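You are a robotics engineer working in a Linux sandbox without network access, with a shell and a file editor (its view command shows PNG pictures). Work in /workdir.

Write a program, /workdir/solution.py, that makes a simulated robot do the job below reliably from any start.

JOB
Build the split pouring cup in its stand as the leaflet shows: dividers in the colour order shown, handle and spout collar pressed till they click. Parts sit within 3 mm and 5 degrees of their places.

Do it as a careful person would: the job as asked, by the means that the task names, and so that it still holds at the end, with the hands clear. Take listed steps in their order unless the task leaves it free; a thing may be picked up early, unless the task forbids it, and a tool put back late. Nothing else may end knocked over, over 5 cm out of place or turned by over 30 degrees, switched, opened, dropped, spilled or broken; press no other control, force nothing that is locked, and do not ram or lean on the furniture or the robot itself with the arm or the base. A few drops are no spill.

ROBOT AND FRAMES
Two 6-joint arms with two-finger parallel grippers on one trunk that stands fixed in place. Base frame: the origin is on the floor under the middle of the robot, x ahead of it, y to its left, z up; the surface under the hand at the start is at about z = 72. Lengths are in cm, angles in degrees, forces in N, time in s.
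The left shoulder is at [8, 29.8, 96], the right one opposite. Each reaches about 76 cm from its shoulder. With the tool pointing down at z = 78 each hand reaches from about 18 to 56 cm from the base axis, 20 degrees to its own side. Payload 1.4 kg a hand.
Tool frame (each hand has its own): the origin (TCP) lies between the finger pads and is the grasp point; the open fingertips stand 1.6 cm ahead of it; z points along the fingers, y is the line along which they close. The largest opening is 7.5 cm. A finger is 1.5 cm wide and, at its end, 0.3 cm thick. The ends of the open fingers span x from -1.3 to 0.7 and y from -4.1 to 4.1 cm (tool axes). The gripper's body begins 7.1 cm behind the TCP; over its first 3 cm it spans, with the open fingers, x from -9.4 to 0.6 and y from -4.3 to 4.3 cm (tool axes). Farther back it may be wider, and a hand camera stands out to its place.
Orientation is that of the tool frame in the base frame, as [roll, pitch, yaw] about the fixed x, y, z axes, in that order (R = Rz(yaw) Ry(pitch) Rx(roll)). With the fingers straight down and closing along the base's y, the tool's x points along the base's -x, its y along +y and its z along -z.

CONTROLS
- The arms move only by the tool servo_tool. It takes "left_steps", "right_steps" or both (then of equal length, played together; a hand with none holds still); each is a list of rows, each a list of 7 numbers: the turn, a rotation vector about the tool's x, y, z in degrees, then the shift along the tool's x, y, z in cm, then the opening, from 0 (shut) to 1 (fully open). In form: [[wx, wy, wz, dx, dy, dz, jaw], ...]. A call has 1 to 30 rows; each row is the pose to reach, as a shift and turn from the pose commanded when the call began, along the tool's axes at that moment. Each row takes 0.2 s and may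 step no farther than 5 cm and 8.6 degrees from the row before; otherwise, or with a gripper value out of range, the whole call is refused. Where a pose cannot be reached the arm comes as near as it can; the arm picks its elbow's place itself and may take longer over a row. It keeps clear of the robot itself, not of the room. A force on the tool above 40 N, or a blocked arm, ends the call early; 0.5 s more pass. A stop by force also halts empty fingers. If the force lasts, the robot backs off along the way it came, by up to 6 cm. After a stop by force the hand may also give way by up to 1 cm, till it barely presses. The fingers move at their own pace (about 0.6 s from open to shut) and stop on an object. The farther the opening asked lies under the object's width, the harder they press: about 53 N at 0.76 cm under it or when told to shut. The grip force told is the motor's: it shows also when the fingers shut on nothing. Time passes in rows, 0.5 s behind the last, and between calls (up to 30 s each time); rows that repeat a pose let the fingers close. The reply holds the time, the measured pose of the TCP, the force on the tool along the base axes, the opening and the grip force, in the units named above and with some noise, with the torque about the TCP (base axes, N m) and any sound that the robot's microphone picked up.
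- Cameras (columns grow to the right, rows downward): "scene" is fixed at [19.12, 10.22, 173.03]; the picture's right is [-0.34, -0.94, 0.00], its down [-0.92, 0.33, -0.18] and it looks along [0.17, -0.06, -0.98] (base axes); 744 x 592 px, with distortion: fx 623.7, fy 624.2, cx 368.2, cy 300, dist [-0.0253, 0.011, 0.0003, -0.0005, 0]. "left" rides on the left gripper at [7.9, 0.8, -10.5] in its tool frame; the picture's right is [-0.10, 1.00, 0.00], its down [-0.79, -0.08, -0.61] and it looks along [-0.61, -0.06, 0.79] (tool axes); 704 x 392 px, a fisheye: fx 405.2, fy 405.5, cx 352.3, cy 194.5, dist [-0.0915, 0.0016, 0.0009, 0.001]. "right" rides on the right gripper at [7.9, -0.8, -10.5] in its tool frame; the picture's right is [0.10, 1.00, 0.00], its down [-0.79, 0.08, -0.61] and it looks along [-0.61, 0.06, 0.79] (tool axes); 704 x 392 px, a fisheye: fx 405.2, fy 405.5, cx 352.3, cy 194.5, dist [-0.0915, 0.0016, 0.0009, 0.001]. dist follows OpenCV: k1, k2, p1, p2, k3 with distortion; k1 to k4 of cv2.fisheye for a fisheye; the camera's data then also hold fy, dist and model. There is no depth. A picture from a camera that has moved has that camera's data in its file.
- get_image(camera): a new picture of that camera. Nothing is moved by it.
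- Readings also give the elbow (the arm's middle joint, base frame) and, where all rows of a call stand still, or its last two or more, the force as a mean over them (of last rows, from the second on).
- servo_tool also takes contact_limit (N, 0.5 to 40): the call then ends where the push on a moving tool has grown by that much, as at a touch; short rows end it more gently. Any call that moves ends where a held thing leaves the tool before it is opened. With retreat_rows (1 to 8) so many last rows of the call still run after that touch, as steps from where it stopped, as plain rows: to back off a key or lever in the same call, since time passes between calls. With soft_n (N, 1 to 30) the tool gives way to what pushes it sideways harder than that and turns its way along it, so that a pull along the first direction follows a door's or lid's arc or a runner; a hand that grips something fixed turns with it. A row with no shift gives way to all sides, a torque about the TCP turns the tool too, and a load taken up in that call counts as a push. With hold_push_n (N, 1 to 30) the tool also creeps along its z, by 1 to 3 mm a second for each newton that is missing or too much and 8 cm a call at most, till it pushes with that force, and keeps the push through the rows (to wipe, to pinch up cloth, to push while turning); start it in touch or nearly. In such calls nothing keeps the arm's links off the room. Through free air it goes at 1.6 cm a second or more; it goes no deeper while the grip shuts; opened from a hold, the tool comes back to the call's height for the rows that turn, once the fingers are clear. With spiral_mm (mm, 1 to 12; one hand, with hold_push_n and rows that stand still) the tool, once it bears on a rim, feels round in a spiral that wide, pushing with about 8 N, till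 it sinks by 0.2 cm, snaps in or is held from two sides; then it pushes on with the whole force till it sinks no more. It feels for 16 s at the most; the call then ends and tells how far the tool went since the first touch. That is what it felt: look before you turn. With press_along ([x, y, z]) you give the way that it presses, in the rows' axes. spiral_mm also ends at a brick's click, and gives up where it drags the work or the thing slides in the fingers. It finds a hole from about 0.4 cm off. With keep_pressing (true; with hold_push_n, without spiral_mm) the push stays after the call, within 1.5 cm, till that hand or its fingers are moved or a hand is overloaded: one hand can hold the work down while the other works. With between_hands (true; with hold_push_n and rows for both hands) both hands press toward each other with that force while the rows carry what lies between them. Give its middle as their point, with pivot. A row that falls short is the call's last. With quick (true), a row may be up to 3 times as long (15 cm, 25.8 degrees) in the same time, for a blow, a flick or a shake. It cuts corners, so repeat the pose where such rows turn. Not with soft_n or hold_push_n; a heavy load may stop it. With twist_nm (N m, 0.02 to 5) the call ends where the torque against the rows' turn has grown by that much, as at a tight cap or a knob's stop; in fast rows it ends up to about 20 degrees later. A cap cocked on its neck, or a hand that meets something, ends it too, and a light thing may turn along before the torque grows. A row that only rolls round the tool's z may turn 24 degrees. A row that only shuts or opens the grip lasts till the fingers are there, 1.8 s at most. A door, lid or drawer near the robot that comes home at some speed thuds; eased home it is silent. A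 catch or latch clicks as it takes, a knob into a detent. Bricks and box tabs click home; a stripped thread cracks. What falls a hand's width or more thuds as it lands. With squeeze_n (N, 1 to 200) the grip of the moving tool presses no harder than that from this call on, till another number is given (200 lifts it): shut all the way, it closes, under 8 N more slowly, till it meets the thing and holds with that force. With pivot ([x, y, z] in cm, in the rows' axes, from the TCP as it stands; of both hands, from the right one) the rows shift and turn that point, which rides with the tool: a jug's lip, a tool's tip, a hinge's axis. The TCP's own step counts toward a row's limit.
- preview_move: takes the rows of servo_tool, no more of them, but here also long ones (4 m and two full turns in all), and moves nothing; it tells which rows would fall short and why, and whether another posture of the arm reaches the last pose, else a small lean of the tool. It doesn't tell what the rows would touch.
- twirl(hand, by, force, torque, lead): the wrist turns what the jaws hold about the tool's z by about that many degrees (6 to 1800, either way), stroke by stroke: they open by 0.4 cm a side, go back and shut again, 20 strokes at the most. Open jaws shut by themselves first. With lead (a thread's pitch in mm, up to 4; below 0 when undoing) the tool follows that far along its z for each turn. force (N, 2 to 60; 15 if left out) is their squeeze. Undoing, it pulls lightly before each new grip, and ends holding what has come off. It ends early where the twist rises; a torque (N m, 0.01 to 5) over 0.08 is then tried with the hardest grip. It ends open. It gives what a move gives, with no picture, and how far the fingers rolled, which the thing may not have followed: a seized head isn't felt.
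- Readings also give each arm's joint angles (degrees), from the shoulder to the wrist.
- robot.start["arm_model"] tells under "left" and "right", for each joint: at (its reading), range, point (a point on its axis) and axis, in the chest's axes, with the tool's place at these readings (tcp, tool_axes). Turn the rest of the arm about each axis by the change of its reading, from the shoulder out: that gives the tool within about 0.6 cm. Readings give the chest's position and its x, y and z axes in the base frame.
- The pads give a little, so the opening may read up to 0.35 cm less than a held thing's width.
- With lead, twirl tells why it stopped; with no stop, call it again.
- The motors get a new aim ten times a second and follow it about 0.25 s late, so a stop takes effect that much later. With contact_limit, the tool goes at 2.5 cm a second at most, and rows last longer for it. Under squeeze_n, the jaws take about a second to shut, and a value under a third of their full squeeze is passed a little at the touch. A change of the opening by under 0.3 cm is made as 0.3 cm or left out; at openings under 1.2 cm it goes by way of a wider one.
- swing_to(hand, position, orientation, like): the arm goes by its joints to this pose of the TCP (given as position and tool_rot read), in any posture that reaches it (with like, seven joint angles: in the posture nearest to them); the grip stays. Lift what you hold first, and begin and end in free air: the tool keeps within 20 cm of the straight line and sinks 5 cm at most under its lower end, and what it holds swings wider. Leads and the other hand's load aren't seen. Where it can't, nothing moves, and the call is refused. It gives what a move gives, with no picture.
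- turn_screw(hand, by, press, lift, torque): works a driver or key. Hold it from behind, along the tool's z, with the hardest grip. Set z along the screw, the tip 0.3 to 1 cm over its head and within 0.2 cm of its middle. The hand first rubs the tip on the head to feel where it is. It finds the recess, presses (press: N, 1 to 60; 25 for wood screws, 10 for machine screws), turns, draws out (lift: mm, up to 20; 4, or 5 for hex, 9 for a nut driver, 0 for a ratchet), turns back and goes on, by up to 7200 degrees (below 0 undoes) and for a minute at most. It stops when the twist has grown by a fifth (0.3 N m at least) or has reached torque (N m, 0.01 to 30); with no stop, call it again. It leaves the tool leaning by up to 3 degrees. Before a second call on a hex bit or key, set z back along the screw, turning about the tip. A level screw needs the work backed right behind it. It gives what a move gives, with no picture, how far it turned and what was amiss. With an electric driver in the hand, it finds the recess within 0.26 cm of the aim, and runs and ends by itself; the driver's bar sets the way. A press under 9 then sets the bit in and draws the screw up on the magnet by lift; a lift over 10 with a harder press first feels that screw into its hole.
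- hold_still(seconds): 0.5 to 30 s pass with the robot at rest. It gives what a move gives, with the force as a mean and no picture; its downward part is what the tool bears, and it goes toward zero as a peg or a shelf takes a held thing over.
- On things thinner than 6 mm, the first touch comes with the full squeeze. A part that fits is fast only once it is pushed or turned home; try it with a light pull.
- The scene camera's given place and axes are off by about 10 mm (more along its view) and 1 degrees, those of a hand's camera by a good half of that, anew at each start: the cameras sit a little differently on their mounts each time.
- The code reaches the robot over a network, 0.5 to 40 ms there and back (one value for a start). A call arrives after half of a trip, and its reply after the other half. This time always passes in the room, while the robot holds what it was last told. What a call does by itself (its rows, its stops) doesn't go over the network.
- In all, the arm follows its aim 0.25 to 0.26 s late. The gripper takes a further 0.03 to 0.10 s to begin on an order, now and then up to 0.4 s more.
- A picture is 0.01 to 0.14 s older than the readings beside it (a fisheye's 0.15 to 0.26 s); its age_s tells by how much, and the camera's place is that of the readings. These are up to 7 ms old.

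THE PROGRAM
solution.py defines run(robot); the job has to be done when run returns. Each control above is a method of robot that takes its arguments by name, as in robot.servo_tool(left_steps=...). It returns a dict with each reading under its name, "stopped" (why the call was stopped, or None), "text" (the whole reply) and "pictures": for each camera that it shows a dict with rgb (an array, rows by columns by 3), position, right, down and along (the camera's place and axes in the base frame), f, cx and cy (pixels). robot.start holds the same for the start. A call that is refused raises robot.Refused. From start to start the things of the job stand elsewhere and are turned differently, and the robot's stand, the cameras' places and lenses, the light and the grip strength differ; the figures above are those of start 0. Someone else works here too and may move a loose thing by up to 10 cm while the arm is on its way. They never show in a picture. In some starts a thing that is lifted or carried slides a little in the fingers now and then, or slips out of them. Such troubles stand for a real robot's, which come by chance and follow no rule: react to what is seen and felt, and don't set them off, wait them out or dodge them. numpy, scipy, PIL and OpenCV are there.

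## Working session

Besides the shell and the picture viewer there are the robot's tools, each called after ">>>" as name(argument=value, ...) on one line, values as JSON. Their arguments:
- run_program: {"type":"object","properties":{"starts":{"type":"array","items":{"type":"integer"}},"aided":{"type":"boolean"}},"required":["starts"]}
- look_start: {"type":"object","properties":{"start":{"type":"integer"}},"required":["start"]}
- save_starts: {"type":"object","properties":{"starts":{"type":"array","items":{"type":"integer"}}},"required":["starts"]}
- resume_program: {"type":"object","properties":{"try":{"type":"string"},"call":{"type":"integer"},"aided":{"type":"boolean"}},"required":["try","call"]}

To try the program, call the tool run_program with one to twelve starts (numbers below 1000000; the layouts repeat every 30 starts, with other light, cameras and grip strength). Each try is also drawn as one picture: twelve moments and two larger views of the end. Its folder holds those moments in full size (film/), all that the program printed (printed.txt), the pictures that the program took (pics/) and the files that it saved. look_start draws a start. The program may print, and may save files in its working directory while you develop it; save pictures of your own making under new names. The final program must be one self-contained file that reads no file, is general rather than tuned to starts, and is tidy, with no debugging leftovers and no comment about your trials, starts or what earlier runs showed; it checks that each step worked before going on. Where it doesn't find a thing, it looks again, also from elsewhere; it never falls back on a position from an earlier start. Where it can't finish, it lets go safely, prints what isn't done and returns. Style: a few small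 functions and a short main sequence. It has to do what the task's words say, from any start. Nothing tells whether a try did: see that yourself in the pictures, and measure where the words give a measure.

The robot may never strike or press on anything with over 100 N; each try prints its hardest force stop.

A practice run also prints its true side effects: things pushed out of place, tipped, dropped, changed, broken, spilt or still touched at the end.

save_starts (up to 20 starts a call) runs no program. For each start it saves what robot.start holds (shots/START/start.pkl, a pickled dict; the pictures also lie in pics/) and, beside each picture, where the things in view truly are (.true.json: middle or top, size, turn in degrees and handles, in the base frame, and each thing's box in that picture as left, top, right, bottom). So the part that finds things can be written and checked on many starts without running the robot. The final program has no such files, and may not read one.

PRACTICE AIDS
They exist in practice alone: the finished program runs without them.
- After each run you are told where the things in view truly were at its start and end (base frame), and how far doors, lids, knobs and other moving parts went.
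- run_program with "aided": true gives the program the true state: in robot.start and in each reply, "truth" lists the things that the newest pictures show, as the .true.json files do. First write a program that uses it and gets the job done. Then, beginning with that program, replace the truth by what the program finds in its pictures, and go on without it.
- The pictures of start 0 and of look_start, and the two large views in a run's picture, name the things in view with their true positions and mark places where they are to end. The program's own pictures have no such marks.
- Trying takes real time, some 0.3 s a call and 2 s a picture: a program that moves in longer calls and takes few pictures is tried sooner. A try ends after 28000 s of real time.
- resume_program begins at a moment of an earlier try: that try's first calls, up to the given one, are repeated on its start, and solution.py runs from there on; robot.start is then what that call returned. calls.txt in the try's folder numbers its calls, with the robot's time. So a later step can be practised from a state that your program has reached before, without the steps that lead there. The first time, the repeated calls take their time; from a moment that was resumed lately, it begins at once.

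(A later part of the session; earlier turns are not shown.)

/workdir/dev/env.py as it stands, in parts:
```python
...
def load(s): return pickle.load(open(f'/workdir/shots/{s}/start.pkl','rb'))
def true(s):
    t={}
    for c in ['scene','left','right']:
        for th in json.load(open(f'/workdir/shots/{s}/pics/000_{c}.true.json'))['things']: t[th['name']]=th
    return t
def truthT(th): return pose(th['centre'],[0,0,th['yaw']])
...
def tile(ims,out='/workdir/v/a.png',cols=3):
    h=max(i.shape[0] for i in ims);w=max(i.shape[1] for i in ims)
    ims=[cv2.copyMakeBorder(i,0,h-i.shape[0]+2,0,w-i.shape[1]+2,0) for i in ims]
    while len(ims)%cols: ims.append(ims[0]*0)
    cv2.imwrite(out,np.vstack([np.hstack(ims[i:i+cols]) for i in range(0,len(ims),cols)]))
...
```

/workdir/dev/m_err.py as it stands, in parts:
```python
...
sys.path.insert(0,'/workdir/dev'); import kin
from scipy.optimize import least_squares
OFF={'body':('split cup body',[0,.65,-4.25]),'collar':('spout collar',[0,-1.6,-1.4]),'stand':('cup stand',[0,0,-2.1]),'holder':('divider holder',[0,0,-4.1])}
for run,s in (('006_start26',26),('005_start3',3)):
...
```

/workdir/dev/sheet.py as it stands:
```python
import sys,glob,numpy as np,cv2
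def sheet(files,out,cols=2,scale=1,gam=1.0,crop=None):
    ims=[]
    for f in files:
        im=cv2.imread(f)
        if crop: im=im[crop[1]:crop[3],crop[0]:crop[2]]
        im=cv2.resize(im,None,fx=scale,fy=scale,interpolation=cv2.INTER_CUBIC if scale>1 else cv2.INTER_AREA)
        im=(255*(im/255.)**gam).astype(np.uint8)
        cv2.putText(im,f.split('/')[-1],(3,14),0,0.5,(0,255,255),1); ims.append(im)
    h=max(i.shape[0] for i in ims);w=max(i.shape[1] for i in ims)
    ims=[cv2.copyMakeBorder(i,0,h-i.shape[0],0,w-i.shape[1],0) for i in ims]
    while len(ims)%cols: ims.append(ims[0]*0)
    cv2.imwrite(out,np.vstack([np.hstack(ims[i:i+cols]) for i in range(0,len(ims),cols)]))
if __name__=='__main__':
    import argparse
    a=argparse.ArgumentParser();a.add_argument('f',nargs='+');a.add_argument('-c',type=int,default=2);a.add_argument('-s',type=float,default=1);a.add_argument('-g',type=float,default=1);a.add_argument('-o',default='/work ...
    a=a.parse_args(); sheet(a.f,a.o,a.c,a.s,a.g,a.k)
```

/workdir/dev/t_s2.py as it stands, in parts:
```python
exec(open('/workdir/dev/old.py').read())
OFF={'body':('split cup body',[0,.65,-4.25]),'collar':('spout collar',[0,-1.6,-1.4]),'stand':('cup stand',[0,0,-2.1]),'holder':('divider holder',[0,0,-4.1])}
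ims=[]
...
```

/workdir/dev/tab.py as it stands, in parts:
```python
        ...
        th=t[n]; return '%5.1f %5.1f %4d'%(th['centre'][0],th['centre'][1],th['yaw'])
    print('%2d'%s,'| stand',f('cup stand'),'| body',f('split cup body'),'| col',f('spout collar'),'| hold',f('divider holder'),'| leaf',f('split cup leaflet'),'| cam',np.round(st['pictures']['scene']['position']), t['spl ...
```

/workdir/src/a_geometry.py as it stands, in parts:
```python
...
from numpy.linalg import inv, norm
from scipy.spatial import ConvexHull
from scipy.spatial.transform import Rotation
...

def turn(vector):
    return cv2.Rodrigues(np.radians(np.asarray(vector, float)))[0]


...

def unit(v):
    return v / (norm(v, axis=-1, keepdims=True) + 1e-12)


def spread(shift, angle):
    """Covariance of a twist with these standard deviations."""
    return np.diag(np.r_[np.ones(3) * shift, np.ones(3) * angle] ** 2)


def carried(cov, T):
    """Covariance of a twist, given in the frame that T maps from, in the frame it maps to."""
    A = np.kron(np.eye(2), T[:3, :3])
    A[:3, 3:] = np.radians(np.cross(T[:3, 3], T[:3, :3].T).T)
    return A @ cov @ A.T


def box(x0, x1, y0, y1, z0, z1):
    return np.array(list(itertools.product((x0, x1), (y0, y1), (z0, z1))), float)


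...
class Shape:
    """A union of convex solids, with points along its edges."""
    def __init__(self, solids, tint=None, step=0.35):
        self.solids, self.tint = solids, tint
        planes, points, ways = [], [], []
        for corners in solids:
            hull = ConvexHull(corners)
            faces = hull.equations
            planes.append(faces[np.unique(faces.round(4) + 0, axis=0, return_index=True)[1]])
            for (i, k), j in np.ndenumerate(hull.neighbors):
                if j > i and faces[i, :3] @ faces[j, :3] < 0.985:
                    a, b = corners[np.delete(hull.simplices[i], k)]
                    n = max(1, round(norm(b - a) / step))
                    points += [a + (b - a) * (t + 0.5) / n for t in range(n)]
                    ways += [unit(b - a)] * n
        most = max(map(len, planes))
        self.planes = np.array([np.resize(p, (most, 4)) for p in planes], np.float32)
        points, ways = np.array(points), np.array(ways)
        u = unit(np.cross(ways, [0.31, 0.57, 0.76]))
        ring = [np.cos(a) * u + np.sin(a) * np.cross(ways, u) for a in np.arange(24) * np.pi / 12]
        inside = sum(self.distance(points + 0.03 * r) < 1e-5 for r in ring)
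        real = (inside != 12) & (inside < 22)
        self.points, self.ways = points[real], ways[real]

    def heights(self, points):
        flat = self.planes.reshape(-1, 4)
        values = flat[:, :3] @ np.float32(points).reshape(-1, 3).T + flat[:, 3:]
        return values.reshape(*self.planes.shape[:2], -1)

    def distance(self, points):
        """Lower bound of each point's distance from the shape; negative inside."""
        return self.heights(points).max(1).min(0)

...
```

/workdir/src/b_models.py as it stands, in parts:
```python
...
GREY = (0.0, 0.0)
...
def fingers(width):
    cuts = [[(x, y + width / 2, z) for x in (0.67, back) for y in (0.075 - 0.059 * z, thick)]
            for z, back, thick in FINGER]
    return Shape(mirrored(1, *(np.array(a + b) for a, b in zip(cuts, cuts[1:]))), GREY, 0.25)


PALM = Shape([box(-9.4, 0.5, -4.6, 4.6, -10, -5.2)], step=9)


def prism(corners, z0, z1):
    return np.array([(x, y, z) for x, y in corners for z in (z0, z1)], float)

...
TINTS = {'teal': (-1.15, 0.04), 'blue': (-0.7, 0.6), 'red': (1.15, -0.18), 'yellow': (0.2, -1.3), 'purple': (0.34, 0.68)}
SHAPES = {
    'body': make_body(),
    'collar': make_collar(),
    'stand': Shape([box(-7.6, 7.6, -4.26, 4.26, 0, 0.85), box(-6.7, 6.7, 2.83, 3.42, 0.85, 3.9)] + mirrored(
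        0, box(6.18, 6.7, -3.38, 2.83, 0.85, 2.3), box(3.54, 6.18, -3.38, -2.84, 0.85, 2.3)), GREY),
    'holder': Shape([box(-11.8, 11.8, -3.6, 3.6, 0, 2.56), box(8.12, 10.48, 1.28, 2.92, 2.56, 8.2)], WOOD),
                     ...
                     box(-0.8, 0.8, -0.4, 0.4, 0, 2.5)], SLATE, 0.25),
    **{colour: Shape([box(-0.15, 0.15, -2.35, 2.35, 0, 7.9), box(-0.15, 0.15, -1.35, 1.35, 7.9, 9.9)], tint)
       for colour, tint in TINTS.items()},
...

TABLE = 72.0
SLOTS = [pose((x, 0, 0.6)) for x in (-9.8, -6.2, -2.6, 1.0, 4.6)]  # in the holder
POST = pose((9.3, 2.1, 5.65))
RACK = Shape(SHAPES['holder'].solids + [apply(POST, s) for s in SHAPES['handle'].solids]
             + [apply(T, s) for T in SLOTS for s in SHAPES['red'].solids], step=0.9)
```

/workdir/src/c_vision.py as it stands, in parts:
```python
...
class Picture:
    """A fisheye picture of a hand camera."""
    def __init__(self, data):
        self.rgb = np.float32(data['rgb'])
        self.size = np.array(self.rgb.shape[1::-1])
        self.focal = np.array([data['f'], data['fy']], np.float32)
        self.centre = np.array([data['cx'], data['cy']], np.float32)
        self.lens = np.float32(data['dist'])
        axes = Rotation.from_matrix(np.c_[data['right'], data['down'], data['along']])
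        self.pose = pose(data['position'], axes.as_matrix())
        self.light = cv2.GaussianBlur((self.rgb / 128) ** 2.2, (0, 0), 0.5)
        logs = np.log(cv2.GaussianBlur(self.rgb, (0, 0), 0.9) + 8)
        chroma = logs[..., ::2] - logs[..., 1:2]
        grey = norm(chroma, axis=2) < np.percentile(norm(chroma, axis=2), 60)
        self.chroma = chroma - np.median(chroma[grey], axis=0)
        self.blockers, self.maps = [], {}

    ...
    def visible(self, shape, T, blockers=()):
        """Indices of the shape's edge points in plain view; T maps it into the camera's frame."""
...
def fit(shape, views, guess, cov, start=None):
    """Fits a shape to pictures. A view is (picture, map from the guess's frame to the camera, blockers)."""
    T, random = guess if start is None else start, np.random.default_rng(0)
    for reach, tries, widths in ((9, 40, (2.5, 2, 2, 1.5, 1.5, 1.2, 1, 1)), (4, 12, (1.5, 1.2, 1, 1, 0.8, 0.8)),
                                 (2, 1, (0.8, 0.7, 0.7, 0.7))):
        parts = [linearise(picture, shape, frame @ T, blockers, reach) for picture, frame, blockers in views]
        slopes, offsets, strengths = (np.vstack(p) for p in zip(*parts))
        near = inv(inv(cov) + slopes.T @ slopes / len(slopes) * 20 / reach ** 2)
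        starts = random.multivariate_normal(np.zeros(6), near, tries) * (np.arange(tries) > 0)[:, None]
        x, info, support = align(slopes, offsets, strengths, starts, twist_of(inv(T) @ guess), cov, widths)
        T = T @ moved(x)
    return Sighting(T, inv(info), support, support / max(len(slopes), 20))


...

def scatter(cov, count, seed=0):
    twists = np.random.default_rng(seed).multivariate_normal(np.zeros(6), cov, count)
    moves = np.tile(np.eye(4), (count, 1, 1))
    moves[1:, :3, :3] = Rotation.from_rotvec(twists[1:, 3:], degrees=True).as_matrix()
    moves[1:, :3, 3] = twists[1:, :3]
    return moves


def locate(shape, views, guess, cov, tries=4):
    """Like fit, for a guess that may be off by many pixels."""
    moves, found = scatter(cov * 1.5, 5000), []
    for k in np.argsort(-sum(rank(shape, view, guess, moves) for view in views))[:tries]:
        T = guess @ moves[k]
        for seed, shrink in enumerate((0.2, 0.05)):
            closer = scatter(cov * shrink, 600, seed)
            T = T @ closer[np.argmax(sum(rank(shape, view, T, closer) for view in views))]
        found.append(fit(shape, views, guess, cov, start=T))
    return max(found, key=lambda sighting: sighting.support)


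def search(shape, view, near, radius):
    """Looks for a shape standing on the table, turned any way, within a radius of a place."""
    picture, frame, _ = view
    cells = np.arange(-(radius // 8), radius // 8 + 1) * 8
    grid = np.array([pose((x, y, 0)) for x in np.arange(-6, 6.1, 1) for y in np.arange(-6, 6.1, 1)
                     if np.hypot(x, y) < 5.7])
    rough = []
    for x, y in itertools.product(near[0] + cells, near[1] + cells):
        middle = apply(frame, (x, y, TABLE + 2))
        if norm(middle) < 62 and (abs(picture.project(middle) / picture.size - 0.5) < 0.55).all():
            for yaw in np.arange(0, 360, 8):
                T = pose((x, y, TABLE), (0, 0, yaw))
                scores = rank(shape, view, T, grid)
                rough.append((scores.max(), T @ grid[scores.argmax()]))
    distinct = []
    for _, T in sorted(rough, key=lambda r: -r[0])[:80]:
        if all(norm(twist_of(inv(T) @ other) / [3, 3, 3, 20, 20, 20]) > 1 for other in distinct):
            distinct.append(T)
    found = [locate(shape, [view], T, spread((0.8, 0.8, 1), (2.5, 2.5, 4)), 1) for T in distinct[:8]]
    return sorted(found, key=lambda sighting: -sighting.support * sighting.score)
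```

```bash
cd /workdir; cp -r src src_old; python3 - <<'E'
import re
s=open('src/a_geometry.py').read()
a=s.index('def turn(vector)'); b=s.index('def unit(v)')
s=s[:a]+'''SKEW = np.cross(np.eye(3), np.eye(3)[:, None]).reshape(3, 9)


def frame(position, axes):
    T = np.zeros(np.broadcast_shapes(np.shape(position)[:-1], axes.shape[:-2]) + (4, 4))
    T[..., :3, :3], T[..., :3, 3], T[..., 3, 3] = axes, position, 1
    return T


def pose(position=(0, 0, 0), rotation=(0, 0, 0)):
    vector = np.radians(rotation)
    cross = (vector @ SKEW).reshape(vector.shape[:-1] + (3, 3))
    angle = norm(vector, axis=-1)[..., None, None] + 1e-12
    return frame(position, np.eye(3) + np.sin(angle) / angle * cross + (1 - np.cos(angle)) / angle ** 2 * cross @ cross)


def turned(axis, angle):
    return pose(rotation=np.multiply.outer(angle, np.eye(3)[axis]))


def raised(height):
    return pose(np.multiply.outer(height, (0, 0, 1)))


def moved(twist):
    return pose(twist[..., :3], twist[..., 3:])


def twist_of(T):
    return np.concatenate([T[..., :3, 3], Rotation.from_matrix(T[..., :3, :3]).as_rotvec(degrees=True)], -1)


def apply(T, points):
    shift = T[:3, 3] if T.ndim == 2 else T[..., None, :3, 3]
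    return np.asarray(points, T.dtype) @ T[..., :3, :3].swapaxes(-1, -2) + shift


def yaw_of(T):
    return np.degrees(np.arctan2(T[..., 1, 0] - T[..., 0, 1], T[..., 0, 0] + T[..., 1, 1]))


def upright(T, pivot):
    """The pose T, set level about a point given in its own frame."""
    return pose(apply(T, pivot), (0, 0, yaw_of(T))) @ pose(-pivot)


def between(a, b, shares):
    """Poses along the straight way from a to b."""
    way = np.multiply.outer(shares, twist_of(inv(a) @ b))
    return a @ moved(way)


'''+s[b:]
s=s.replace('''        self.points, self.ways = points[real], ways[real]
''','''        self.points, self.ways = points[real], ways[real]
        self.corners = np.unique(np.vstack(solids), axis=0)
        self.probes = np.vstack([self.corners, self.points[::max(1, round(1.2 / step))]])
        self.centre = (self.corners.min(0) + self.corners.max(0)) / 2
        self.radius = norm(self.corners - self.centre, axis=1).max()
''')
s+='''

def clearance(parts, obstacles, most=5.0):
    """The least distance, up to a bound, of parts from obstacles. Both are (shape, pose); a part has many poses."""
    least = np.full(len(parts[0][1]), most)
    for (shape, places), (other, place) in itertools.product(parts, obstacles):
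        relative = np.float32(inv(place) @ places)
        near = np.flatnonzero((other.distance(apply(relative, [shape.centre])) < shape.radius + most) & (least > 0))
        if len(near):
            for a, b, T in ((shape, other, relative[near]), (other, shape, inv(relative[near]))):
                least[near] = np.minimum(least[near], b.distance(apply(T, a.probes)).reshape(len(near), -1).min(1))
    return least
'''
open('src/a_geometry.py','w').write(s)
s=open('src/c_vision.py').read()
s=s.replace("self.pose = pose(data['position'], axes.as_matrix())","self.pose = frame(data['position'], axes.as_matrix())")
a=s.index('def scatter'); b=s.index('def locate')
s=s[:a]+'''def scatter(cov, count, seed=0):
    twists = np.random.default_rng(seed).multivariate_normal(np.zeros(6), cov, count)
    return moved(twists * (np.arange(count) > 0)[:, None])


'''+s[b:]
s=s.replace('picture, frame, blockers','picture, lens, blockers').replace('frame @ T','lens @ T').replace('picture, frame, _','picture, lens, _').replace('apply(frame,','apply(lens,')
s=s.replace("""    places = np.float32(lens @ T @ moves)
    points = np.float32(shape.points[some]) @ places[:, :3, :3].transpose(0, 2, 1) + places[:, None, :3, 3]
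""","""    points = apply(np.float32(lens @ T @ moves), shape.points[some])
""")
s=s.replace('lens, blockers','to_camera, blockers').replace('lens @ T','to_camera @ T').replace('picture, lens, _','picture, to_camera, _').replace('apply(lens,','apply(to_camera,')
open('src/c_vision.py','w').write(s)
E
cat > src/d_arm.py <<'E'
# ---------------------------------------------------------------- arms
# Joints: heading, shoulder, elbow, wrist pitch, wrist yaw, roll (degrees).

UPPER_ARM, FOREARM, ELBOW_BEND, WRIST_LINK = 26.4, 25.22, 13.76, 7.39
WRIST = np.array([-4.4, 0, -16.62])
LINKS = np.array([(0, 0, 0), (2, 0, 0), (0, 0, UPPER_ARM), (0, 0, FOREARM), (0, 0, WRIST_LINK), (0, 0, 0)])
AXES = np.array([(0, 0, 1), (0, 1, 0), (0, 1, 0), (0, 1, 0), (-1, 0, 0), (0, 0, -1)])
LOWEST, HIGHEST = np.array([-110, -40, 30, -70, -65, -115]), np.array([110, 105, 150, 76, 65, 115])
FRICTION = np.array([0.2, 0.75, 0.45, 0.5, 0.28, 0.3])  # degrees by which a joint trails its command
STIFFNESS = np.radians([8000, 8000, 8000, 1000, 1000, 1000])  # N cm per degree
DOWN = turned(1, 180)
OPENING = 7.5
MOUNTS = {'left': pose((7.95, 0.78, -10.48), (-28.45, -31.38, 91.78)),
          'right': pose((7.95, -0.78, -10.48), (-30.6, -27.7, 81.05))}


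class Trouble(Exception):
    """A step did not work out."""


def chain(base, joints):
    """The pose of each link, and last of the tool."""
    links = [pose(base)]
    for offset, axis, angle in zip(LINKS, AXES, np.moveaxis(joints - ELBOW_BEND * np.eye(6)[2], -1, 0)):
        links.append(links[-1] @ pose(offset, np.multiply.outer(angle, axis)))
    return links[1:] + [links[-1] @ pose(-WRIST)]


def inverse(base, T):
    """Joint angles for tool poses. Out of reach, the elbow angle falls below its limit."""
    wrist = T[..., :3, 3] + T[..., :3, :3] @ WRIST - base
    heading = np.arctan2(wrist[..., 1], wrist[..., 0])
    c, s, M = np.cos(heading)[..., None], np.sin(heading)[..., None], T[..., :3, :3] * [-1, 1, -1]
    out, side = c * M[..., 0, :] + s * M[..., 1, :], c * M[..., 1, :] - s * M[..., 0, :]
    pitch = np.arctan2(out[..., 2], M[..., 2, 2]) + np.pi
    r = np.hypot(wrist[..., 0], wrist[..., 1]) - LINKS[1, 0] - WRIST_LINK * np.sin(pitch)
    z = wrist[..., 2] - WRIST_LINK * np.cos(pitch)
    cosine = (r ** 2 + z ** 2 - UPPER_ARM ** 2 - FOREARM ** 2) / (2 * UPPER_ARM * FOREARM)
    bend = np.arccos(cosine.clip(-1, 1)) - (cosine - 1).clip(0)
    shoulder = np.arctan2(r, z) - np.arctan2(FOREARM * np.sin(bend), UPPER_ARM + FOREARM * np.cos(bend))
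    elbow = bend + np.radians(ELBOW_BEND)
    return np.degrees(np.stack([heading, shoulder, elbow, pitch - shoulder - elbow,
                                -np.arcsin(side[..., 2].clip(-1, 1)), np.arctan2(side[..., 0], side[..., 1])], -1))


def slack(joints):
    """Degrees left to the nearest joint limit."""
    return np.minimum(joints - LOWEST, HIGHEST - joints).min(-1)


class Arm:
    """One arm, driven by joint angles that allow for its friction and for the errors of its readings."""

    def __init__(self, robot, side):
        self.robot, self.side = robot, side
        self.base = np.array([6, 30 if side == 'left' else -30, 96])
        self.offsets, self.sag, self.friction = np.zeros(6), np.zeros(6), FRICTION.copy()
        self.jaw, self.held, self.grip = OPENING, None, None
        self.note(robot.start)
        self.command = self.reading
        self.picture, self.mount = Picture(robot.start['pictures'][side]), MOUNTS[side]
        self.find_mount([self.picture])

    def note(self, reply):
        self.text, self.width = reply['text'], reply[self.side + '_width']
        axes = Rotation.from_euler('xyz', reply[self.side + '_tool_rot'], degrees=True).as_matrix()
        self.reading = inverse(self.base, frame(reply[self.side + '_position'], axes))

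    def find_mount(self, pictures):
        """Finds how the camera sits, from the open fingers in its pictures."""
        guess = inv(MOUNTS[self.side])
        views = [(picture, np.eye(4), [(PALM, guess)]) for picture in pictures]
        self.mount = inv(locate(fingers(OPENING), views, guess, carried(spread(0.5, 0.4), inv(guess))).T)

    @property
    def joints(self):
        return self.reading + self.offsets

    @property
    def tool(self):
        return chain(self.base, self.joints)[-1]

    def solve(self, T):
        return inverse(self.base, T)

    def hand(self, T, width=None):
        """The shapes that ride with the tool, and their poses."""
        parts = [(HAND, T), (fingers(round(self.width if width is None else width, 1)), T)]
        return parts + [(SHAPES[self.held], T @ inv(self.grip))] if self.held else parts

    def bulk(self, joints=None, width=None):
        links = chain(self.base, self.joints if joints is None else joints)
        return self.hand(links[-1], width) + [(FOREARM_SHAPE, links[2])]

    def send(self, commands, **options):
        """Plays rows of joint commands. Gives the reason of a stop, if there was one."""
        for first in range(0, len(commands), 30):
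            rows = np.array(commands[first:first + 30])
            steps = twist_of(inv(chain(self.base, self.command)[-1]) @ chain(self.base, rows)[-1])
            steps = [[*step[3:], *step[:3], self.jaw / OPENING] for step in steps.tolist()]
            reply = self.robot.servo_tool(**{self.side + '_steps': steps}, **options)
            self.note(reply)
            self.command = self.reading if reply['stopped'] else rows[-1]
            if reply['stopped']:
                return reply['stopped']

    def bearing(self, joints, force, point):
        """How far the commands must lie beyond the joint angles for a force at a point."""
        links = np.array(chain(self.base, joints)[:6])
        axes = (links[:, :3, :3] @ AXES[..., None])[..., 0]
        return np.cross(axes, point - links[:, :3, 3]) @ force / STIFFNESS

    def follow(self, path, free=True, extra=0.0, **options):
        """Goes through joint angles. In free air it learns how far the joints trail."""
        way = ((path[-1] - self.joints) / 0.08).round().clip(-1, 1)
        commands = path - self.offsets + self.sag + way * self.friction + extra
        stopped = self.send([*commands, commands[-1]], **options)
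        if stopped and free:
            raise Trouble(f'the {self.side} arm was stopped: {stopped}')
        if free:
            short = (path[-1] - self.joints).clip(-1, 1) * abs(way)
            self.sag += 0.35 * short
            self.friction = (self.friction + 0.12 * short * way).clip(0.5 * FRICTION, 2 * FRICTION)
        return stopped

    def shares(self, a, b, pace):
        """Eased steps from one set of joint angles to another, of about so many cm a row at the most."""
        tools = chain(self.base, a + np.linspace(0, 1, 9)[:, None] * (b - a))[-1]
        steps = twist_of(inv(tools[:-1]) @ tools[1:])
        count = int(11 * max(norm(steps[:, :3], axis=1).max(), norm(steps[:, 3:], axis=1).max() / 1.8) / pace) + 1
        even = np.arange(1, count + 1) / count
        return even - 0.35 * np.sin(2 * np.pi * even) / (2 * np.pi)

    def swing(self, joints):
        self.follow(self.joints + self.shares(self.joints, joints, 3.0)[:, None] * (joints - self.joints))

    def line(self, T, pace=1.5, **options):
        path = self.solve(between(self.tool, T, self.shares(self.joints, self.solve(T), pace)))
        if slack(path).min() < -8:
            raise Trouble(f'the {self.side} arm cannot reach')
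        return self.follow(path, **options)

    def settle(self, T, tolerance=0.1, point=(0, 0, 0)):
        """Corrects until a point that rides with the tool is where the pose T puts it."""
        for _ in range(10):
            if norm((apply(self.tool, point) - apply(T, point)) * [1, 1, 0.5]) < tolerance:
                break
            self.line(T)

    def set_jaw(self, width, **options):
        self.jaw = width
        self.send([self.command] * 3, **options)

    def look(self):
        self.picture = Picture(self.robot.get_image(camera=self.side)['pictures'][self.side])
        self.picture.blockers = [(fingers(round(self.width, 1)), inv(self.mount)), (PALM, inv(self.mount))]
        return self.picture
E
python3 - <<'E'
s=open('/workdir/src/b_models.py').read()
s=s.replace('''PALM = Shape([box(-9.4, 0.5, -4.6, 4.6, -10, -5.2)], step=9)
''','''PALM = Shape([box(-9.4, 0.5, -4.6, 4.6, -10, -5.2)], step=9)
HAND = Shape([box(-9.4, 0.7, -4.7, 4.7, -10.5, -5.6), box(-7.8, -1, -3.4, 3.4, -21, -10.5),
              box(0.7, 7.5, -1.4, 1.4, -12.5, -10.5), box(6.8, 9.9, -2.2, 2.2, -12.9, -9.5)], step=2)
FOREARM_SHAPE = Shape([box(-4, 4, -4, 4, 8, 29)], step=4)
''')
open('/workdir/src/b_models.py','w').write(s)
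E
python3 - <<'E'
exec(open('/workdir/dev/env.py').read())
print(pose((1,2,3),(0,0,90)))
st=load(0)
class R: start=st
for side in ('left','right'):
    t0=time.time(); a=Arm(R,side); print(a.reading, a.tool[:3,3], st[side+'_position'], twist_of(a.mount), time.time()-t0, st[side+'_tool_rot'])
print(len(HAND.probes),len(fingers(7.5).probes),{k:len(v.probes) for k,v in SHAPES.items()})
E
ls runs/006_start26/film | head -20
```

```text
[[ 0. -1.  0.  1.]
 [ 1.  0.  0.  2.]
 [ 0.  0.  1.  3.]
 [ 0.  0.  0.  1.]]
[-4.62 22.93 85.64 71.05  0.33  4.11] [44.88 26.64 93.84] [39.06, 27.11, 94.16] [  7.83   0.87 -10.06 -28.58 -30.87  92.04] 0.26886940002441406 [179.7, 0.4, 179.5]
[ 46.34  21.5   87.73  70.42  -0.36 -46.04] [31.18  0.82 94.11] [27.17, -3.38, 94.11] [  7.74  -1.08 -10.32 -31.02 -27.68  81.66] 0.24648022651672363 [180.0, 0.5, -179.7]
162 235 {'body': 277, 'collar': 424, 'stand': 281, 'holder': 180, 'handle': 78, 'teal': 76, 'blue': 76, 'red': 76, 'yellow': 76, 'purple': 76}
00_0s.png
01_11s.png
02_36s.png
03_55s.png
04_66s.png
05_79s.png
06_99s.png
07_112s.png
08_126s.png
09_141s.png
10_165s.png
11_179s.png
```

```bash
cd /workdir; sed -i 's/joints - ELBOW_BEND \* np.eye(6)\[2\], -1, 0/joints + [0, 0, -ELBOW_BEND, ELBOW_BEND, 0, 0], -1, 0/' src/d_arm.py; python3 - <<'E'
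exec(open('/workdir/dev/env.py').read())
st=load(0)
class R: start=st
for side in ('left','right'):
    t0=time.time(); a=Arm(R,side); print(a.reading, a.tool[:3,3], st[side+'_position'], twist_of(a.mount), time.time()-t0, st[side+'_tool_rot'])
E
python3 dev/sheet.py runs/006_start26/film/0[1-6]*.png -c 2
```

```text
[-4.62 22.93 85.64 71.05  0.33  4.11] [39.06 27.11 94.16] [39.06, 27.11, 94.16] [  7.83   0.87 -10.06 -28.58 -30.87  92.04] 0.2714252471923828 [179.7, 0.4, 179.5]
[ 46.34  21.5   87.73  70.42  -0.36 -46.04] [27.17 -3.38 94.11] [27.17, -3.38, 94.11] [  7.74  -1.08 -10.32 -31.02 -27.68  81.66] 0.24431848526000977 [180.0, 0.5, -179.7]
```

View /workdir/v/a.png

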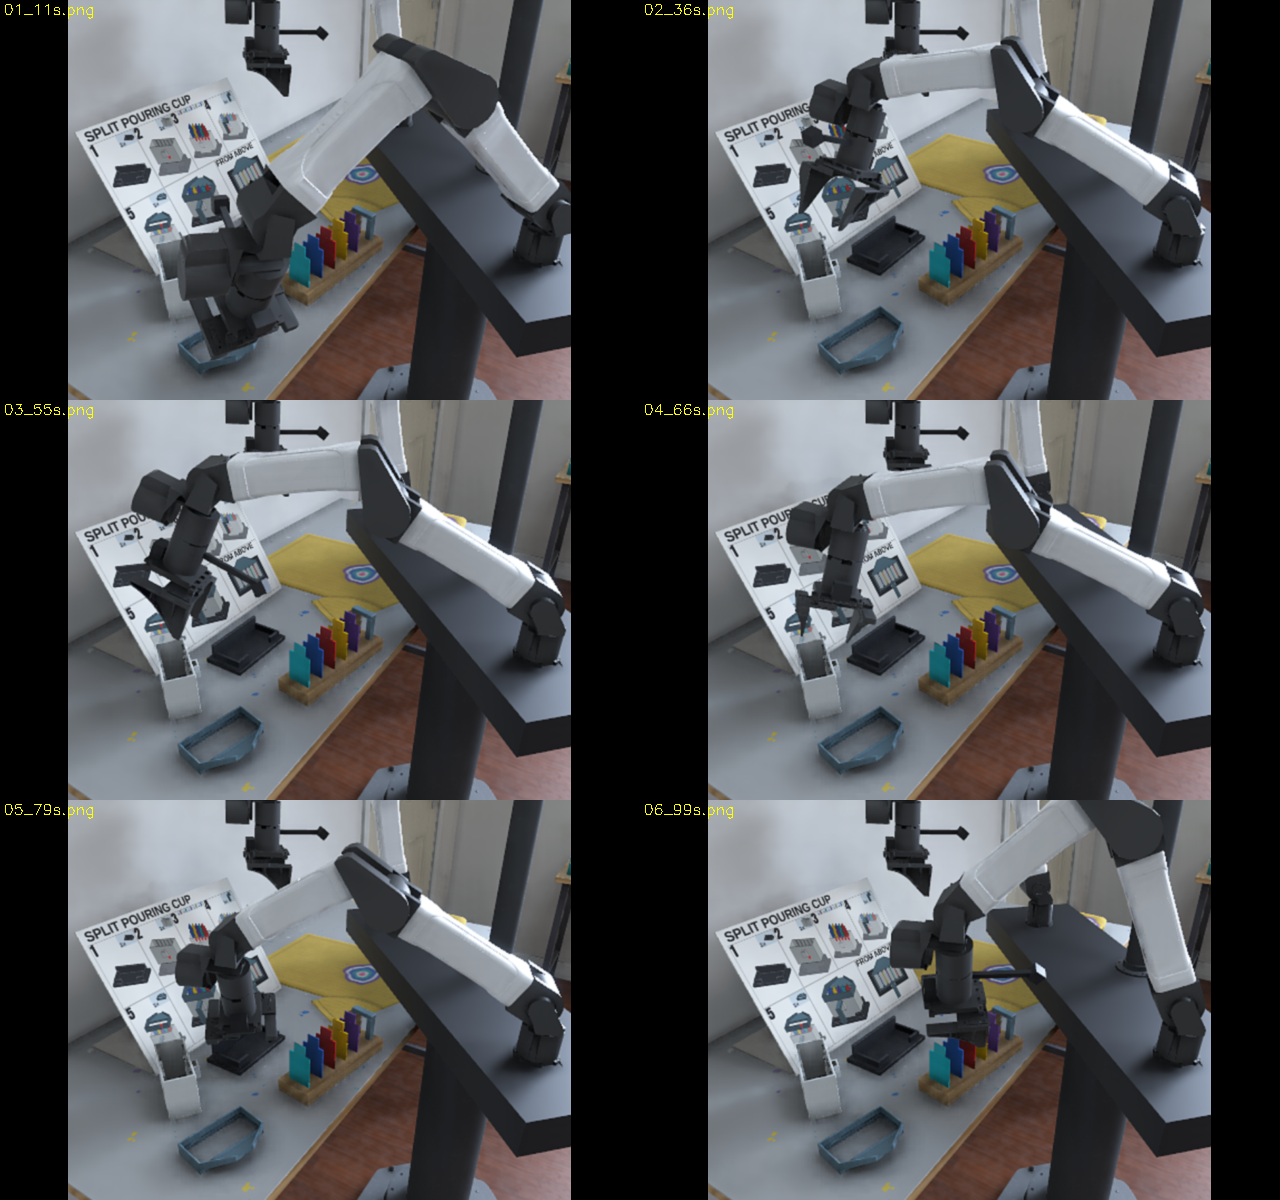

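```bash
cd /workdir; python3 - <<'E'
s=open('/workdir/src/b_models.py').read()
s=s.replace('''FOREARM_SHAPE = Shape([box(-4, 4, -4, 4, 8, 29)], step=4)
''','''FOREARM_SHAPE = Shape([box(-4, 4, -4, 4, 8, 29)], step=4)
WRIST_SHAPE = Shape([box(-8.5, 3.5, -3.5, 3.5, -3, 11)], step=4)
''')
s=s.replace('''
TABLE = 72.0
''','''
TABLE = 72.0
FURNITURE = [(Shape([box(0, 130, -70, 90, -5, 0)], step=200), raised(TABLE)),
             (Shape([box(-20, 19, -45, 45, 84, 93)], step=5), np.eye(4))]  # the table and the robot's chest
''')
s=s.replace("""    **{colour:""","""    'leaflet': Shape([np.array([(x, y, z) for x in (-21, 21) for y, z in ((0, 0), (14, 26.5), (19, 0))])], GREY, 1),
    **{colour:""")
open('/workdir/src/b_models.py','w').write(s)
s=open('/workdir/src/d_arm.py').read()
s=s.replace("[(FOREARM_SHAPE, links[2])]","[(FOREARM_SHAPE, links[2]), (WRIST_SHAPE, links[3])]")
s=s.replace("DOWN = turned(1, 180)\n","DOWN = turned(1, 180)\nREST = np.array([0, -10, 95, 65, 0, 0])\n")
open('/workdir/src/d_arm.py','w').write(s)
s=open('/workdir/src/a_geometry.py').read()
s=s.replace("from scipy.spatial import ConvexHull","from scipy.optimize import least_squares\nfrom scipy.spatial import ConvexHull")
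open('/workdir/src/a_geometry.py','w').write(s)
E
cat > src/e_bench.py <<'E'
# ---------------------------------------------------------------- the bench

class Bench:
    """Where the things are, and how the two arms move among them and look at them."""

    def __init__(self, robot):
        self.arms = [Arm(robot, 'left'), Arm(robot, 'right')]
        self.random = np.random.default_rng(0)
        self.seats = {}  # name: (the thing it sits in or None, its pose there)
        self.tracks = {}  # name: its sightings since it last moved, as (arm, joint readings, pose seen from the tool)
        self.history = []  # all tracks

    def other(self, arm):
        return self.arms[arm is self.arms[0]]

    def place(self, name):
        parent, T = self.seats[name]
        return self.place(parent) @ T if parent else T

    def put(self, name, T, parent=None):
        self.seats[name] = parent, T
        self.tracks[name] = []
        self.history.append((name, self.tracks[name]))

    def things(self, *without):
        return [(SHAPES[name], self.place(name)) for name in self.seats if name not in without]

    def obstacles(self, arm, *without):
        return self.things(*without) + FURNITURE + self.other(arm).bulk()

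    def view(self, arm, picture, *without, tool=None):
        to_camera = inv((arm.tool if tool is None else tool) @ arm.mount)
        blockers = self.things(*without) + self.other(arm).bulk()
        if tool is not None:
            blockers += arm.hand(tool)[2:]
        return picture, to_camera, [(shape, to_camera @ T) for shape, T in blockers]

    def doubt(self, arm):
        """Covariance of the true tool pose."""
        count = sum(seer is arm for _, track in self.history for seer, _, _ in track)
        return spread(0.35, 0.8 + 3 / (1 + count))

    def sight(self, arm, picture, name, shift=0.3, angle=1.0):
        """Fits a thing near where it should be, and remembers what was seen."""
        guess, shape = self.place(name), SHAPES[name]
        cov = carried(self.doubt(arm), inv(guess) @ arm.tool) + spread(shift, (0.3, 0.3, angle))
        found = locate(shape, [self.view(arm, picture, name)], guess, cov)
        if found.score < 0.4 or found.support < 25:
            return None
        self.record(arm, name, found.T)
        return found

    def record(self, arm, name, T):
        seen = inv(arm.tool) @ T
        self.tracks[name].append((arm, arm.reading, seen))
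        self.calibrate()
        parent = self.seats[name][0]
        T = upright(arm.tool @ seen, SHAPES[name].centre)
        self.seats[name] = parent, inv(self.place(parent)) @ T if parent else T

    def calibrate(self):
        """Finds the errors of the joint readings: each thing stands level, and in one place from every side."""
        tracks = [(name, track) for name, track in self.history if track and name in LEVELS]
        arms, readings, seen = zip(*(sighting for _, track in tracks for sighting in track))
        sides, readings, seen = np.array([self.arms.index(arm) for arm in arms]), np.array(readings), np.array(seen)
        bases = np.array([arm.base for arm in arms])
        groups = np.repeat(np.arange(len(tracks)), [len(track) for _, track in tracks])
        levels, firsts = np.array([LEVELS[name] for name, _ in tracks])[groups], np.searchsorted(groups, groups)
        mean = (groups[:, None] == groups) / np.bincount(groups)[groups, None]

        def errors(offsets):
            places = chain(bases, readings + offsets.reshape(2, 6)[sides])[-1] @ seen
            flat = np.c_[places[:, :2, 3] / 0.25, yaw_of(inv(places[firsts]) @ places) / 0.6]
            return np.r_[offsets / np.tile([0.5, 0.7, 0.7, 2.5, 2.5, 2.5], 2), (flat - mean @ flat).ravel(),
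                         (places[:, 2, 3] - levels) / 0.3, np.degrees(places[:, 2, :2]).ravel() / 0.6]

        best = least_squares(errors, np.r_[self.arms[0].offsets, self.arms[1].offsets], loss='soft_l1', ftol=1e-3).x
        self.arms[0].offsets, self.arms[1].offsets = best[:6], best[6:]

    def travel(self, arm, goal):
        """Takes the shortest of some ways to these joint angles that keeps clear of everything."""
        ends, obstacles = np.array([arm.joints, goal]), self.obstacles(arm)
        tools, room = chain(arm.base, ends)[-1], clearance(arm.bulk(ends), obstacles)
        routes = [ends]
        for size in np.linspace(3, 24, 90):
            shifts = self.random.normal((0, 0, 0.6), (0.25, 0.25, 0.3), (2, 3)) * size
            vias = arm.solve(pose(shifts) @ tools @ raised(-self.random.uniform(0, size / 3, 2)))
            vias = [vias, vias[:1], vias[1:], [vias[0], (vias.mean(0) + REST) / 2, vias[1]]][self.random.integers(4)]
            routes.append(np.vstack([ends[0], np.clip(vias, LOWEST + 3, HIGHEST - 3), ends[1]]))
        for route in sorted(routes, key=lambda r: norm(np.diff(r, axis=0) * [1, 1, 1, 0.5, 0.5, 0.3], axis=1).sum()):
            path = np.vstack([np.linspace(a, b, 2 + int(abs(b - a).max() / 2.5)) for a, b in zip(route, route[1:])])
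            gone = norm(chain(arm.base, path)[-1][:, None, :3, 3] - tools[:, :3, 3], axis=2)
            if (clearance(arm.bulk(path), obstacles) >= (room - 0.15 * abs(room) + 0.15 * gone).min(1).clip(None, 3)).all():
                for joints in route[1:]:
                    arm.swing(joints)
                return
        if abs(self.other(arm).joints - REST).max() < 5 or self.other(arm).held:
            raise Trouble(f'no clear way for the {arm.side} arm')
        self.travel(self.other(arm), REST)
        self.travel(arm, goal)

    def viewpoint(self, arm, subjects, without=(), reach=(17, 30), apart=None, busy=()):
        """Joint angles from which the camera has a good view of the subjects, each a (shape, pose)."""
        centre = np.mean([apply(T, shape.centre) for shape, T in subjects], 0)
        az, tilt, far, roll, up, side = self.random.uniform(
            (0, 15, reach[0], 0, -20, -25), (360, 70, reach[1], 360, 3, 25), (30000, 6)).T
        cameras = (pose(centre) @ turned(2, az) @ turned(1, 180 - tilt) @ raised(-far)
                   @ turned(2, roll) @ turned(0, up) @ turned(1, side))
        tools = cameras @ inv(arm.mount)
        joints, ways = arm.solve(tools), unit(cameras[:, :3, 3] - centre)
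        merit = -0.8 * np.log(far) - abs(joints - arm.joints).max(1) / 500
        if apart is not None:
            merit += 1.2 * norm(np.cross(ways, unit(apart - centre)), axis=1).clip(0, 0.8)
        usable = np.flatnonzero(slack(joints) > 4)[:700]
        usable = usable[clearance(arm.bulk(joints[usable]), self.obstacles(arm) + list(busy)) > 3.2]
        if not len(usable):
            raise Trouble(f'the {arm.side} camera finds no place to look from')
        usable = usable[np.argsort(-merit[usable] - self.random.normal(0, 0.1, len(usable)))[:90]]
        for k in usable:
            picture, to_camera, blockers = self.view(arm, arm.picture, *without, tool=tools[k])
            blockers = [b for b in blockers if all(b[0] is not shape for shape, _ in subjects)]
            placed = [(shape, to_camera @ T) for shape, T in subjects]
            merit[k] += 2 * np.mean([np.log(3 + len(picture.visible(*p, blockers + [q for q in placed if q is not p])))
                                     for p in placed])
        return joints[usable[np.argmax(merit[usable])]]

    def inspect(self, arm, name, shift=0.3, angle=1.0):
        self.travel(arm, self.viewpoint(arm, [(SHAPES[name], self.place(name))]))
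        return self.sight(arm, arm.look(), name, shift, angle)
E
cat > src/f_plan.py <<'E'
# ---------------------------------------------------------------- grasps

class Grasp:
    """The tool's pose on a part, the thickness between the fingers, and their opening on the way there."""

    def __init__(self, T, thickness, opening, cost):
        self.T, self.thickness, self.opening, self.cost = T, thickness, opening, cost


def grasps(points, yaw, thickness, opening, depth, cost=0.0):
    """Grasps on the top edge at these points, with the fingertips so deep, at every lean of the tool."""
    found = []
    for point, flip, lean in itertools.product(points, (0, 180), np.arange(-36, 77, 4)):
        T = pose(point) @ turned(2, yaw + flip) @ turned(1, 180 - lean)
        tips = apply(T, [(0.67, 0, 1.6), (-0.29, 0, 1.6)]) - point
        T[:3, 3] += (0, 0, -depth - tips[:, 2].min()) - tips.mean(0) * (0.5, 0.5, 0)
        found.append(Grasp(T, thickness, opening, cost + abs(lean - 10) / 8))
    return found


GRASPS = {
    'body': grasps([(5.87, 0, 8.5), (-5.87, 0, 8.5)], 90, 0.25, 1.7, 2.3)
    + grasps([(x, 0, 8.5) for x in (-3.5, 0, 3.5)], 0, 5.4, OPENING, 1.8, 1),
    'collar': grasps([(6.13, 0.4, 2.3), (-6.13, 0.4, 2.3)], 90, 0.23, 1.4, 1.1)
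    + grasps([(x, -2.82, 2.3) for x in (-3, 0, 3)], 0, 0.23, 1.2, 1.1, 1),
    'handle': grasps([(0, -1.9, 3.5)], 90, 1.6, 2.8, 1.3),
    **dict.fromkeys(TINTS, grasps([(0, 0, 9.9)], 90, 0.3, 1.4, 1.8)),
}
LIFTS = {'body': 4.5, 'collar': 4.5, 'handle': 4.5, **dict.fromkeys(TINTS, 4.5)}
BACK_OFF = 4.0


def approach(places, grips, lift):
    """Tool poses at the grasp, backed off from it, and with the part lifted."""
    tools = places @ grips
    return np.stack([tools, tools @ raised(-BACK_OFF), raised(lift) @ tools], -3)


def fits(bench, arm, name, place, grasp, lift):
    """Whether the arm has room to take or leave the part at this place."""
    joints = arm.solve(approach(place, grasp.T, lift))
    obstacles = bench.things(name) + FURNITURE
    held, arm.held = arm.held, None
    parts, arm.held = arm.bulk(joints, grasp.opening), held
    return (clearance(parts[1:2], obstacles).min() > 0.1
            and clearance(parts[:1] + parts[2:], obstacles + [(SHAPES[name], place)]).min() > 0.6)


def stages(bench, name):
    """Free places on the table between the things first found on it, turned every way."""
    cells = pose([(x, y, LEVELS[name]) for x in np.arange(30, 80, 2.5) for y in np.arange(-20, 45, 2.5)])
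    places = (cells[:, None] @ turned(2, np.arange(0, 360, 15))).reshape(-1, 4, 4)
    outside = (apply(places, SHAPES[name].corners)[..., :2] @ bench.ground[:, :2].T + bench.ground[:, 2]).max((1, 2))
    places = places[outside < 0]
    return places[clearance([(SHAPES[name], places)], bench.things(name), 3.0) > 2.5]


def plan(bench, name, goal, lift, direct=False):
    """The arm and the grasp to take the part with, and where to set it down on the way, if it needs a new grasp."""
    places = np.array([bench.place(name), goal, *([] if direct else stages(bench, name))])
    lifts = np.r_[LIFTS[name], lift, np.full(len(places) - 2, LIFTS[name])]
    options = list(itertools.product(bench.arms, GRASPS[name]))
    grips = np.array([grasp.T for grasp in GRASPS[name]])
    ease = np.hstack([np.array([slack(arm.solve(approach(T, grips, up))).min(1) for T, up in zip(places, lifts)])
                      for arm in bench.arms])
    merit = np.where(ease > 2, ease.clip(None, 14) - [grasp.cost for _, grasp in options], -99)
    checked = set()
    while True:
        onward = np.minimum(merit, merit[1]).max(1) - 8  # with one more grasp from each place
        onward = np.maximum(onward, np.minimum(merit, np.minimum(merit, onward[:, None]).max(0)).max(1) - 12)
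        onward[:2] = -99, 99
        total = np.minimum(np.minimum(merit, merit[0]), onward[:, None]) - 8 * (np.arange(len(places)) > 1)[:, None]
        total = total + 0.01 * (merit + merit[0] + onward[:, None].clip(None, 9))
        stop, first = np.unravel_index(total.argmax(), total.shape)
        if total[stop, first] < -60:
            raise Trouble(f'no grasp brings the {name} to its place')
        second = np.minimum(merit[stop], merit[1]).argmax()
        for p, o in {(0, first), (stop, first), *([(stop, second), (1, second)] if stop > 1 else [])} - checked:
            checked.add((p, o))
            if not fits(bench, options[o][0], name, places[p], options[o][1], lifts[p]):
                merit[p, o] = -99
                break
        else:
            return *options[first], places[stop] if stop > 1 else None
E
cat >> src/b_models.py <<'E'
LEVELS = {'stand': TABLE + 0.2, 'holder': TABLE, 'body': TABLE - 0.1, 'collar': TABLE}
BODY_SEAT, HANDLE_SEAT, COLLAR_SEAT = raised(0.7), pose((0, -3.2, 4.1)), raised(7.6)
GROOVES = [pose((1.9 * k, 0, 0.42)) for k in range(-2, 3)]
E
cat > dev/sim.py <<'E'
exec(open('/workdir/dev/env.py').read())
OFF={'body':('split cup body',[0,.65,-4.35]),'collar':('spout collar',[0,-1.6,-1.4]),'stand':('cup stand',[0,0,-1.9]),'holder':('divider holder',[0,0,-4.1])}
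def from_truth(b,t):
    for n,(k,o) in OFF.items():
        if k in t: b.put(n,truthT(t[k])@pose(o))
    if 'stand' not in b.seats: b.put('stand',pose((65,9,72.2),(0,0,-90)))
    for c,T in zip(('teal','blue','red','yellow','purple'),SLOTS): b.put(c,T,'holder')
    b.put('handle',POST,'holder')
    if 'split cup leaflet' in t: b.put('leaflet',truthT(t['split cup leaflet'])@pose((0,-9.6,-13.3)))
    else: b.put('leaflet',b.place('stand')@pose((0,9,0)))
    b.ground=ConvexHull(np.vstack([apply(b.place(n),SHAPES[n].corners)[:,:2] for n in LEVELS])).equations
E
cat > dev/t_plan.py <<'E'
exec(open('/workdir/dev/sim.py').read())
for s in map(int,sys.argv[1:]):
    class R: start=load(s)
    b=Bench(R); from_truth(b,true(s)); out=[]; t0=time.time()
    B=b.place('stand')@BODY_SEAT
    for n,goal,lift in [('body',B,4.5)]+[(c,B@g,9.5) for c,g in zip(('blue','yellow','purple','teal','red'),GROOVES)]+[('handle',B@HANDLE_SEAT,4.5),('collar',B@COLLAR_SEAT,4.5)]:
        o=n[:3]+':'
        for it in range(4):
            try: arm,g,st=plan(b,n,goal,lift,n not in('body','collar'))
            except Trouble as e: o+='FAIL'; break
            lean=np.degrees(np.arcsin(-g.T[2,0]))
            o+='%s%s%d/%.0f '%(arm.side[0],'xy'[int(abs(g.T[1,1])>.5)],lean,min(slack(arm.solve(approach(T,g.T,l))).min() for T,l in((b.place(n),4.5),(goal,lift) if st is None else (st,4.5))))
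            if st is None: break
            b.put(n,st)
        b.put(n,goal); out.append(o)
    print('%2d'%s,'|'.join(out),'%.0fs'%(time.time()-t0),flush=True)
E
export OMP_NUM_THREADS=1; python3 dev/t_plan.py $(seq 0 14) > /tmp/a.txt 2>&1 & python3 dev/t_plan.py $(seq 15 29) > /tmp/b.txt 2>&1; wait; cat /tmp/a.txt /tmp/b.txt
```

```text
 0 bod:ly35/16 lx19/21 |blu:lx23/16 |yel:lx23/17 |pur:lx23/18 |tea:lx23/18 |red:lx23/18 |han:lx11/20 |col:lx11/14 lx19/17  1s
 1 bod:ly31/18 lx27/14 |blu:lx31/24 |yel:lx27/16 |pur:lx27/20 |tea:lx27/23 |red:lx23/14 |han:lx11/15 |col:lx19/14  1s
 2 bod:FAIL|blu:lx35/22 |yel:lx31/16 |pur:lx31/20 |tea:lx31/26 |red:lx27/18 |han:lx15/19 |col:lx35/24  0s
 3 bod:ry51/11 |blu:lx35/22 |yel:lx35/24 |pur:lx35/25 |tea:lx35/25 |red:lx35/26 |han:lx15/14 |col:lx11/18 lx31/15  1s
 4 bod:FAIL|blu:lx39/17 |yel:lx39/22 |pur:lx39/25 |tea:lx35/16 |red:lx35/19 |han:lx19/14 |col:lx15/10 lx31/18  1s
 5 bod:lx39/16 |blu:lx43/17 |yel:lx43/17 |pur:lx43/17 |tea:lx43/17 |red:lx43/15 |han:rx7/17 |col:lx43/21  0s
 6 bod:FAIL|blu:lx43/15 |yel:lx43/21 |pur:lx39/14 |tea:lx39/19 |red:lx39/23 |han:lx23/15 |col:lx31/17 ly47/14 lx35/23  1s
 7 bod:lx47/15 lx35/15 |blu:lx35/15 |yel:lx35/18 |pur:lx35/17 |tea:lx35/22 |red:lx35/22 |han:FAIL|col:lx31/22  1s
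 8 bod:ly31/21 lx31/16 |blu:lx35/22 |yel:lx35/24 |pur:lx35/25 |tea:lx35/25 |red:lx35/26 |han:lx15/14 |col:lx31/22  1s
 9 bod:FAIL|blu:lx43/4 |yel:lx47/22 |pur:lx47/22 |tea:lx43/14 |red:lx43/16 |han:lx31/25 |col:lx31/16 ly51/7 lx43/21  2s
10 bod:ly23/21 lx39/24 |blu:lx43/17 |yel:lx47/24 |pur:lx47/19 |tea:lx51/19 |red:lx51/18 |han:lx31/18 |col:lx7/19 lx39/15  2s
11 bod:FAIL|blu:lx63/10 |yel:FAIL|pur:FAIL|tea:lx59/15 |red:lx59/14 |han:lx43/20 |col:FAIL 1s
12 bod:ly35/15 lx35/16 |blu:lx43/20 |yel:lx43/15 |pur:lx47/22 |tea:lx47/11 |red:lx47/9 |han:lx31/22 |col:lx39/21  1s
13 bod:lx47/16 ry51/23 |blu:lx35/15 |yel:lx35/18 |pur:lx35/21 |tea:lx35/22 |red:lx35/24 |han:lx19/22 |col:lx31/22  1s
14 bod:ry59/11 |blu:lx35/15 |yel:lx35/18 |pur:lx35/21 |tea:lx35/22 |red:lx35/24 |han:lx19/22 |col:lx31/22  1s
15 bod:FAIL|blu:lx27/23 |yel:lx27/24 |pur:lx23/16 |tea:lx23/17 |red:lx23/18 |han:lx11/19 |col:lx19/19  1s
16 bod:ly43/13 lx27/24 |blu:lx31/24 |yel:lx27/16 |pur:lx27/20 |tea:lx27/23 |red:lx23/14 |han:lx11/15 |col:lx23/6 lx27/16  1s
17 bod:FAIL|blu:lx43/16 |yel:lx43/14 |pur:lx39/14 |tea:lx39/19 |red:lx39/23 |han:lx23/16 |col:lx39/16 lx35/15  1s
18 bod:ly23/19 lx31/15 |blu:lx35/15 |yel:lx35/18 |pur:lx35/21 |tea:lx35/22 |red:lx35/24 |han:lx19/22 |col:lx31/22  1s
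19 bod:lx27/7 lx27/18 |blu:lx31/24 |yel:lx27/16 |pur:lx27/20 |tea:lx27/23 |red:lx23/14 |han:lx11/15 |col:lx19/13 lx27/16  1s
20 bod:FAIL|blu:lx39/17 |yel:lx39/22 |pur:lx39/25 |tea:lx35/16 |red:lx35/19 |han:lx19/14 |col:lx7/15 lx31/17  1s
21 bod:FAIL|blu:lx47/24 |yel:lx43/15 |pur:lx43/16 |tea:lx43/17 |red:lx43/17 |han:rx23/15 |col:lx15/5 lx43/21  1s
22 bod:FAIL|blu:lx47/16 |yel:lx47/17 |pur:lx47/19 |tea:lx43/14 |red:lx43/16 |han:lx31/25 |col:ly23/17 lx43/24  1s
23 bod:FAIL|blu:lx35/15 |yel:lx31/15 |pur:FAIL|tea:lx31/24 |red:lx27/18 |han:lx15/19 |col:ly47/14  1s
24 bod:ly51/17 lx51/15 lx31/20 |blu:lx39/18 |yel:lx39/17 |pur:lx39/14 |tea:lx35/17 |red:lx35/19 |han:lx19/14 |col:lx7/16 lx31/19  2s
25 bod:lx27/16 |blu:lx27/23 |yel:lx27/24 |pur:lx23/16 |tea:lx23/17 |red:lx23/18 |han:lx11/19 |col:lx19/19  0s
26 bod:lx27/16 |blu:lx27/23 |yel:lx27/19 |pur:FAIL|tea:lx23/17 |red:lx23/18 |han:FAIL|col:ly7/14 lx19/19  1s
27 bod:FAIL|blu:lx35/15 |yel:lx35/18 |pur:lx35/21 |tea:lx35/22 |red:lx35/24 |han:lx19/22 |col:lx11/9 lx31/22  1s
28 bod:FAIL|blu:lx47/19 |yel:FAIL|pur:lx43/12 |tea:FAIL|red:lx43/16 |han:lx31/25 |col:ly31/17 lx47/22  1s
29 bod:lx59/2 ly47/13 ly35/19 ly35/19 |blu:lx35/15 |yel:lx35/18 |pur:lx35/21 |tea:lx35/22 |red:lx35/24 |han:lx19/22 |col:lx31/22  1s
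```

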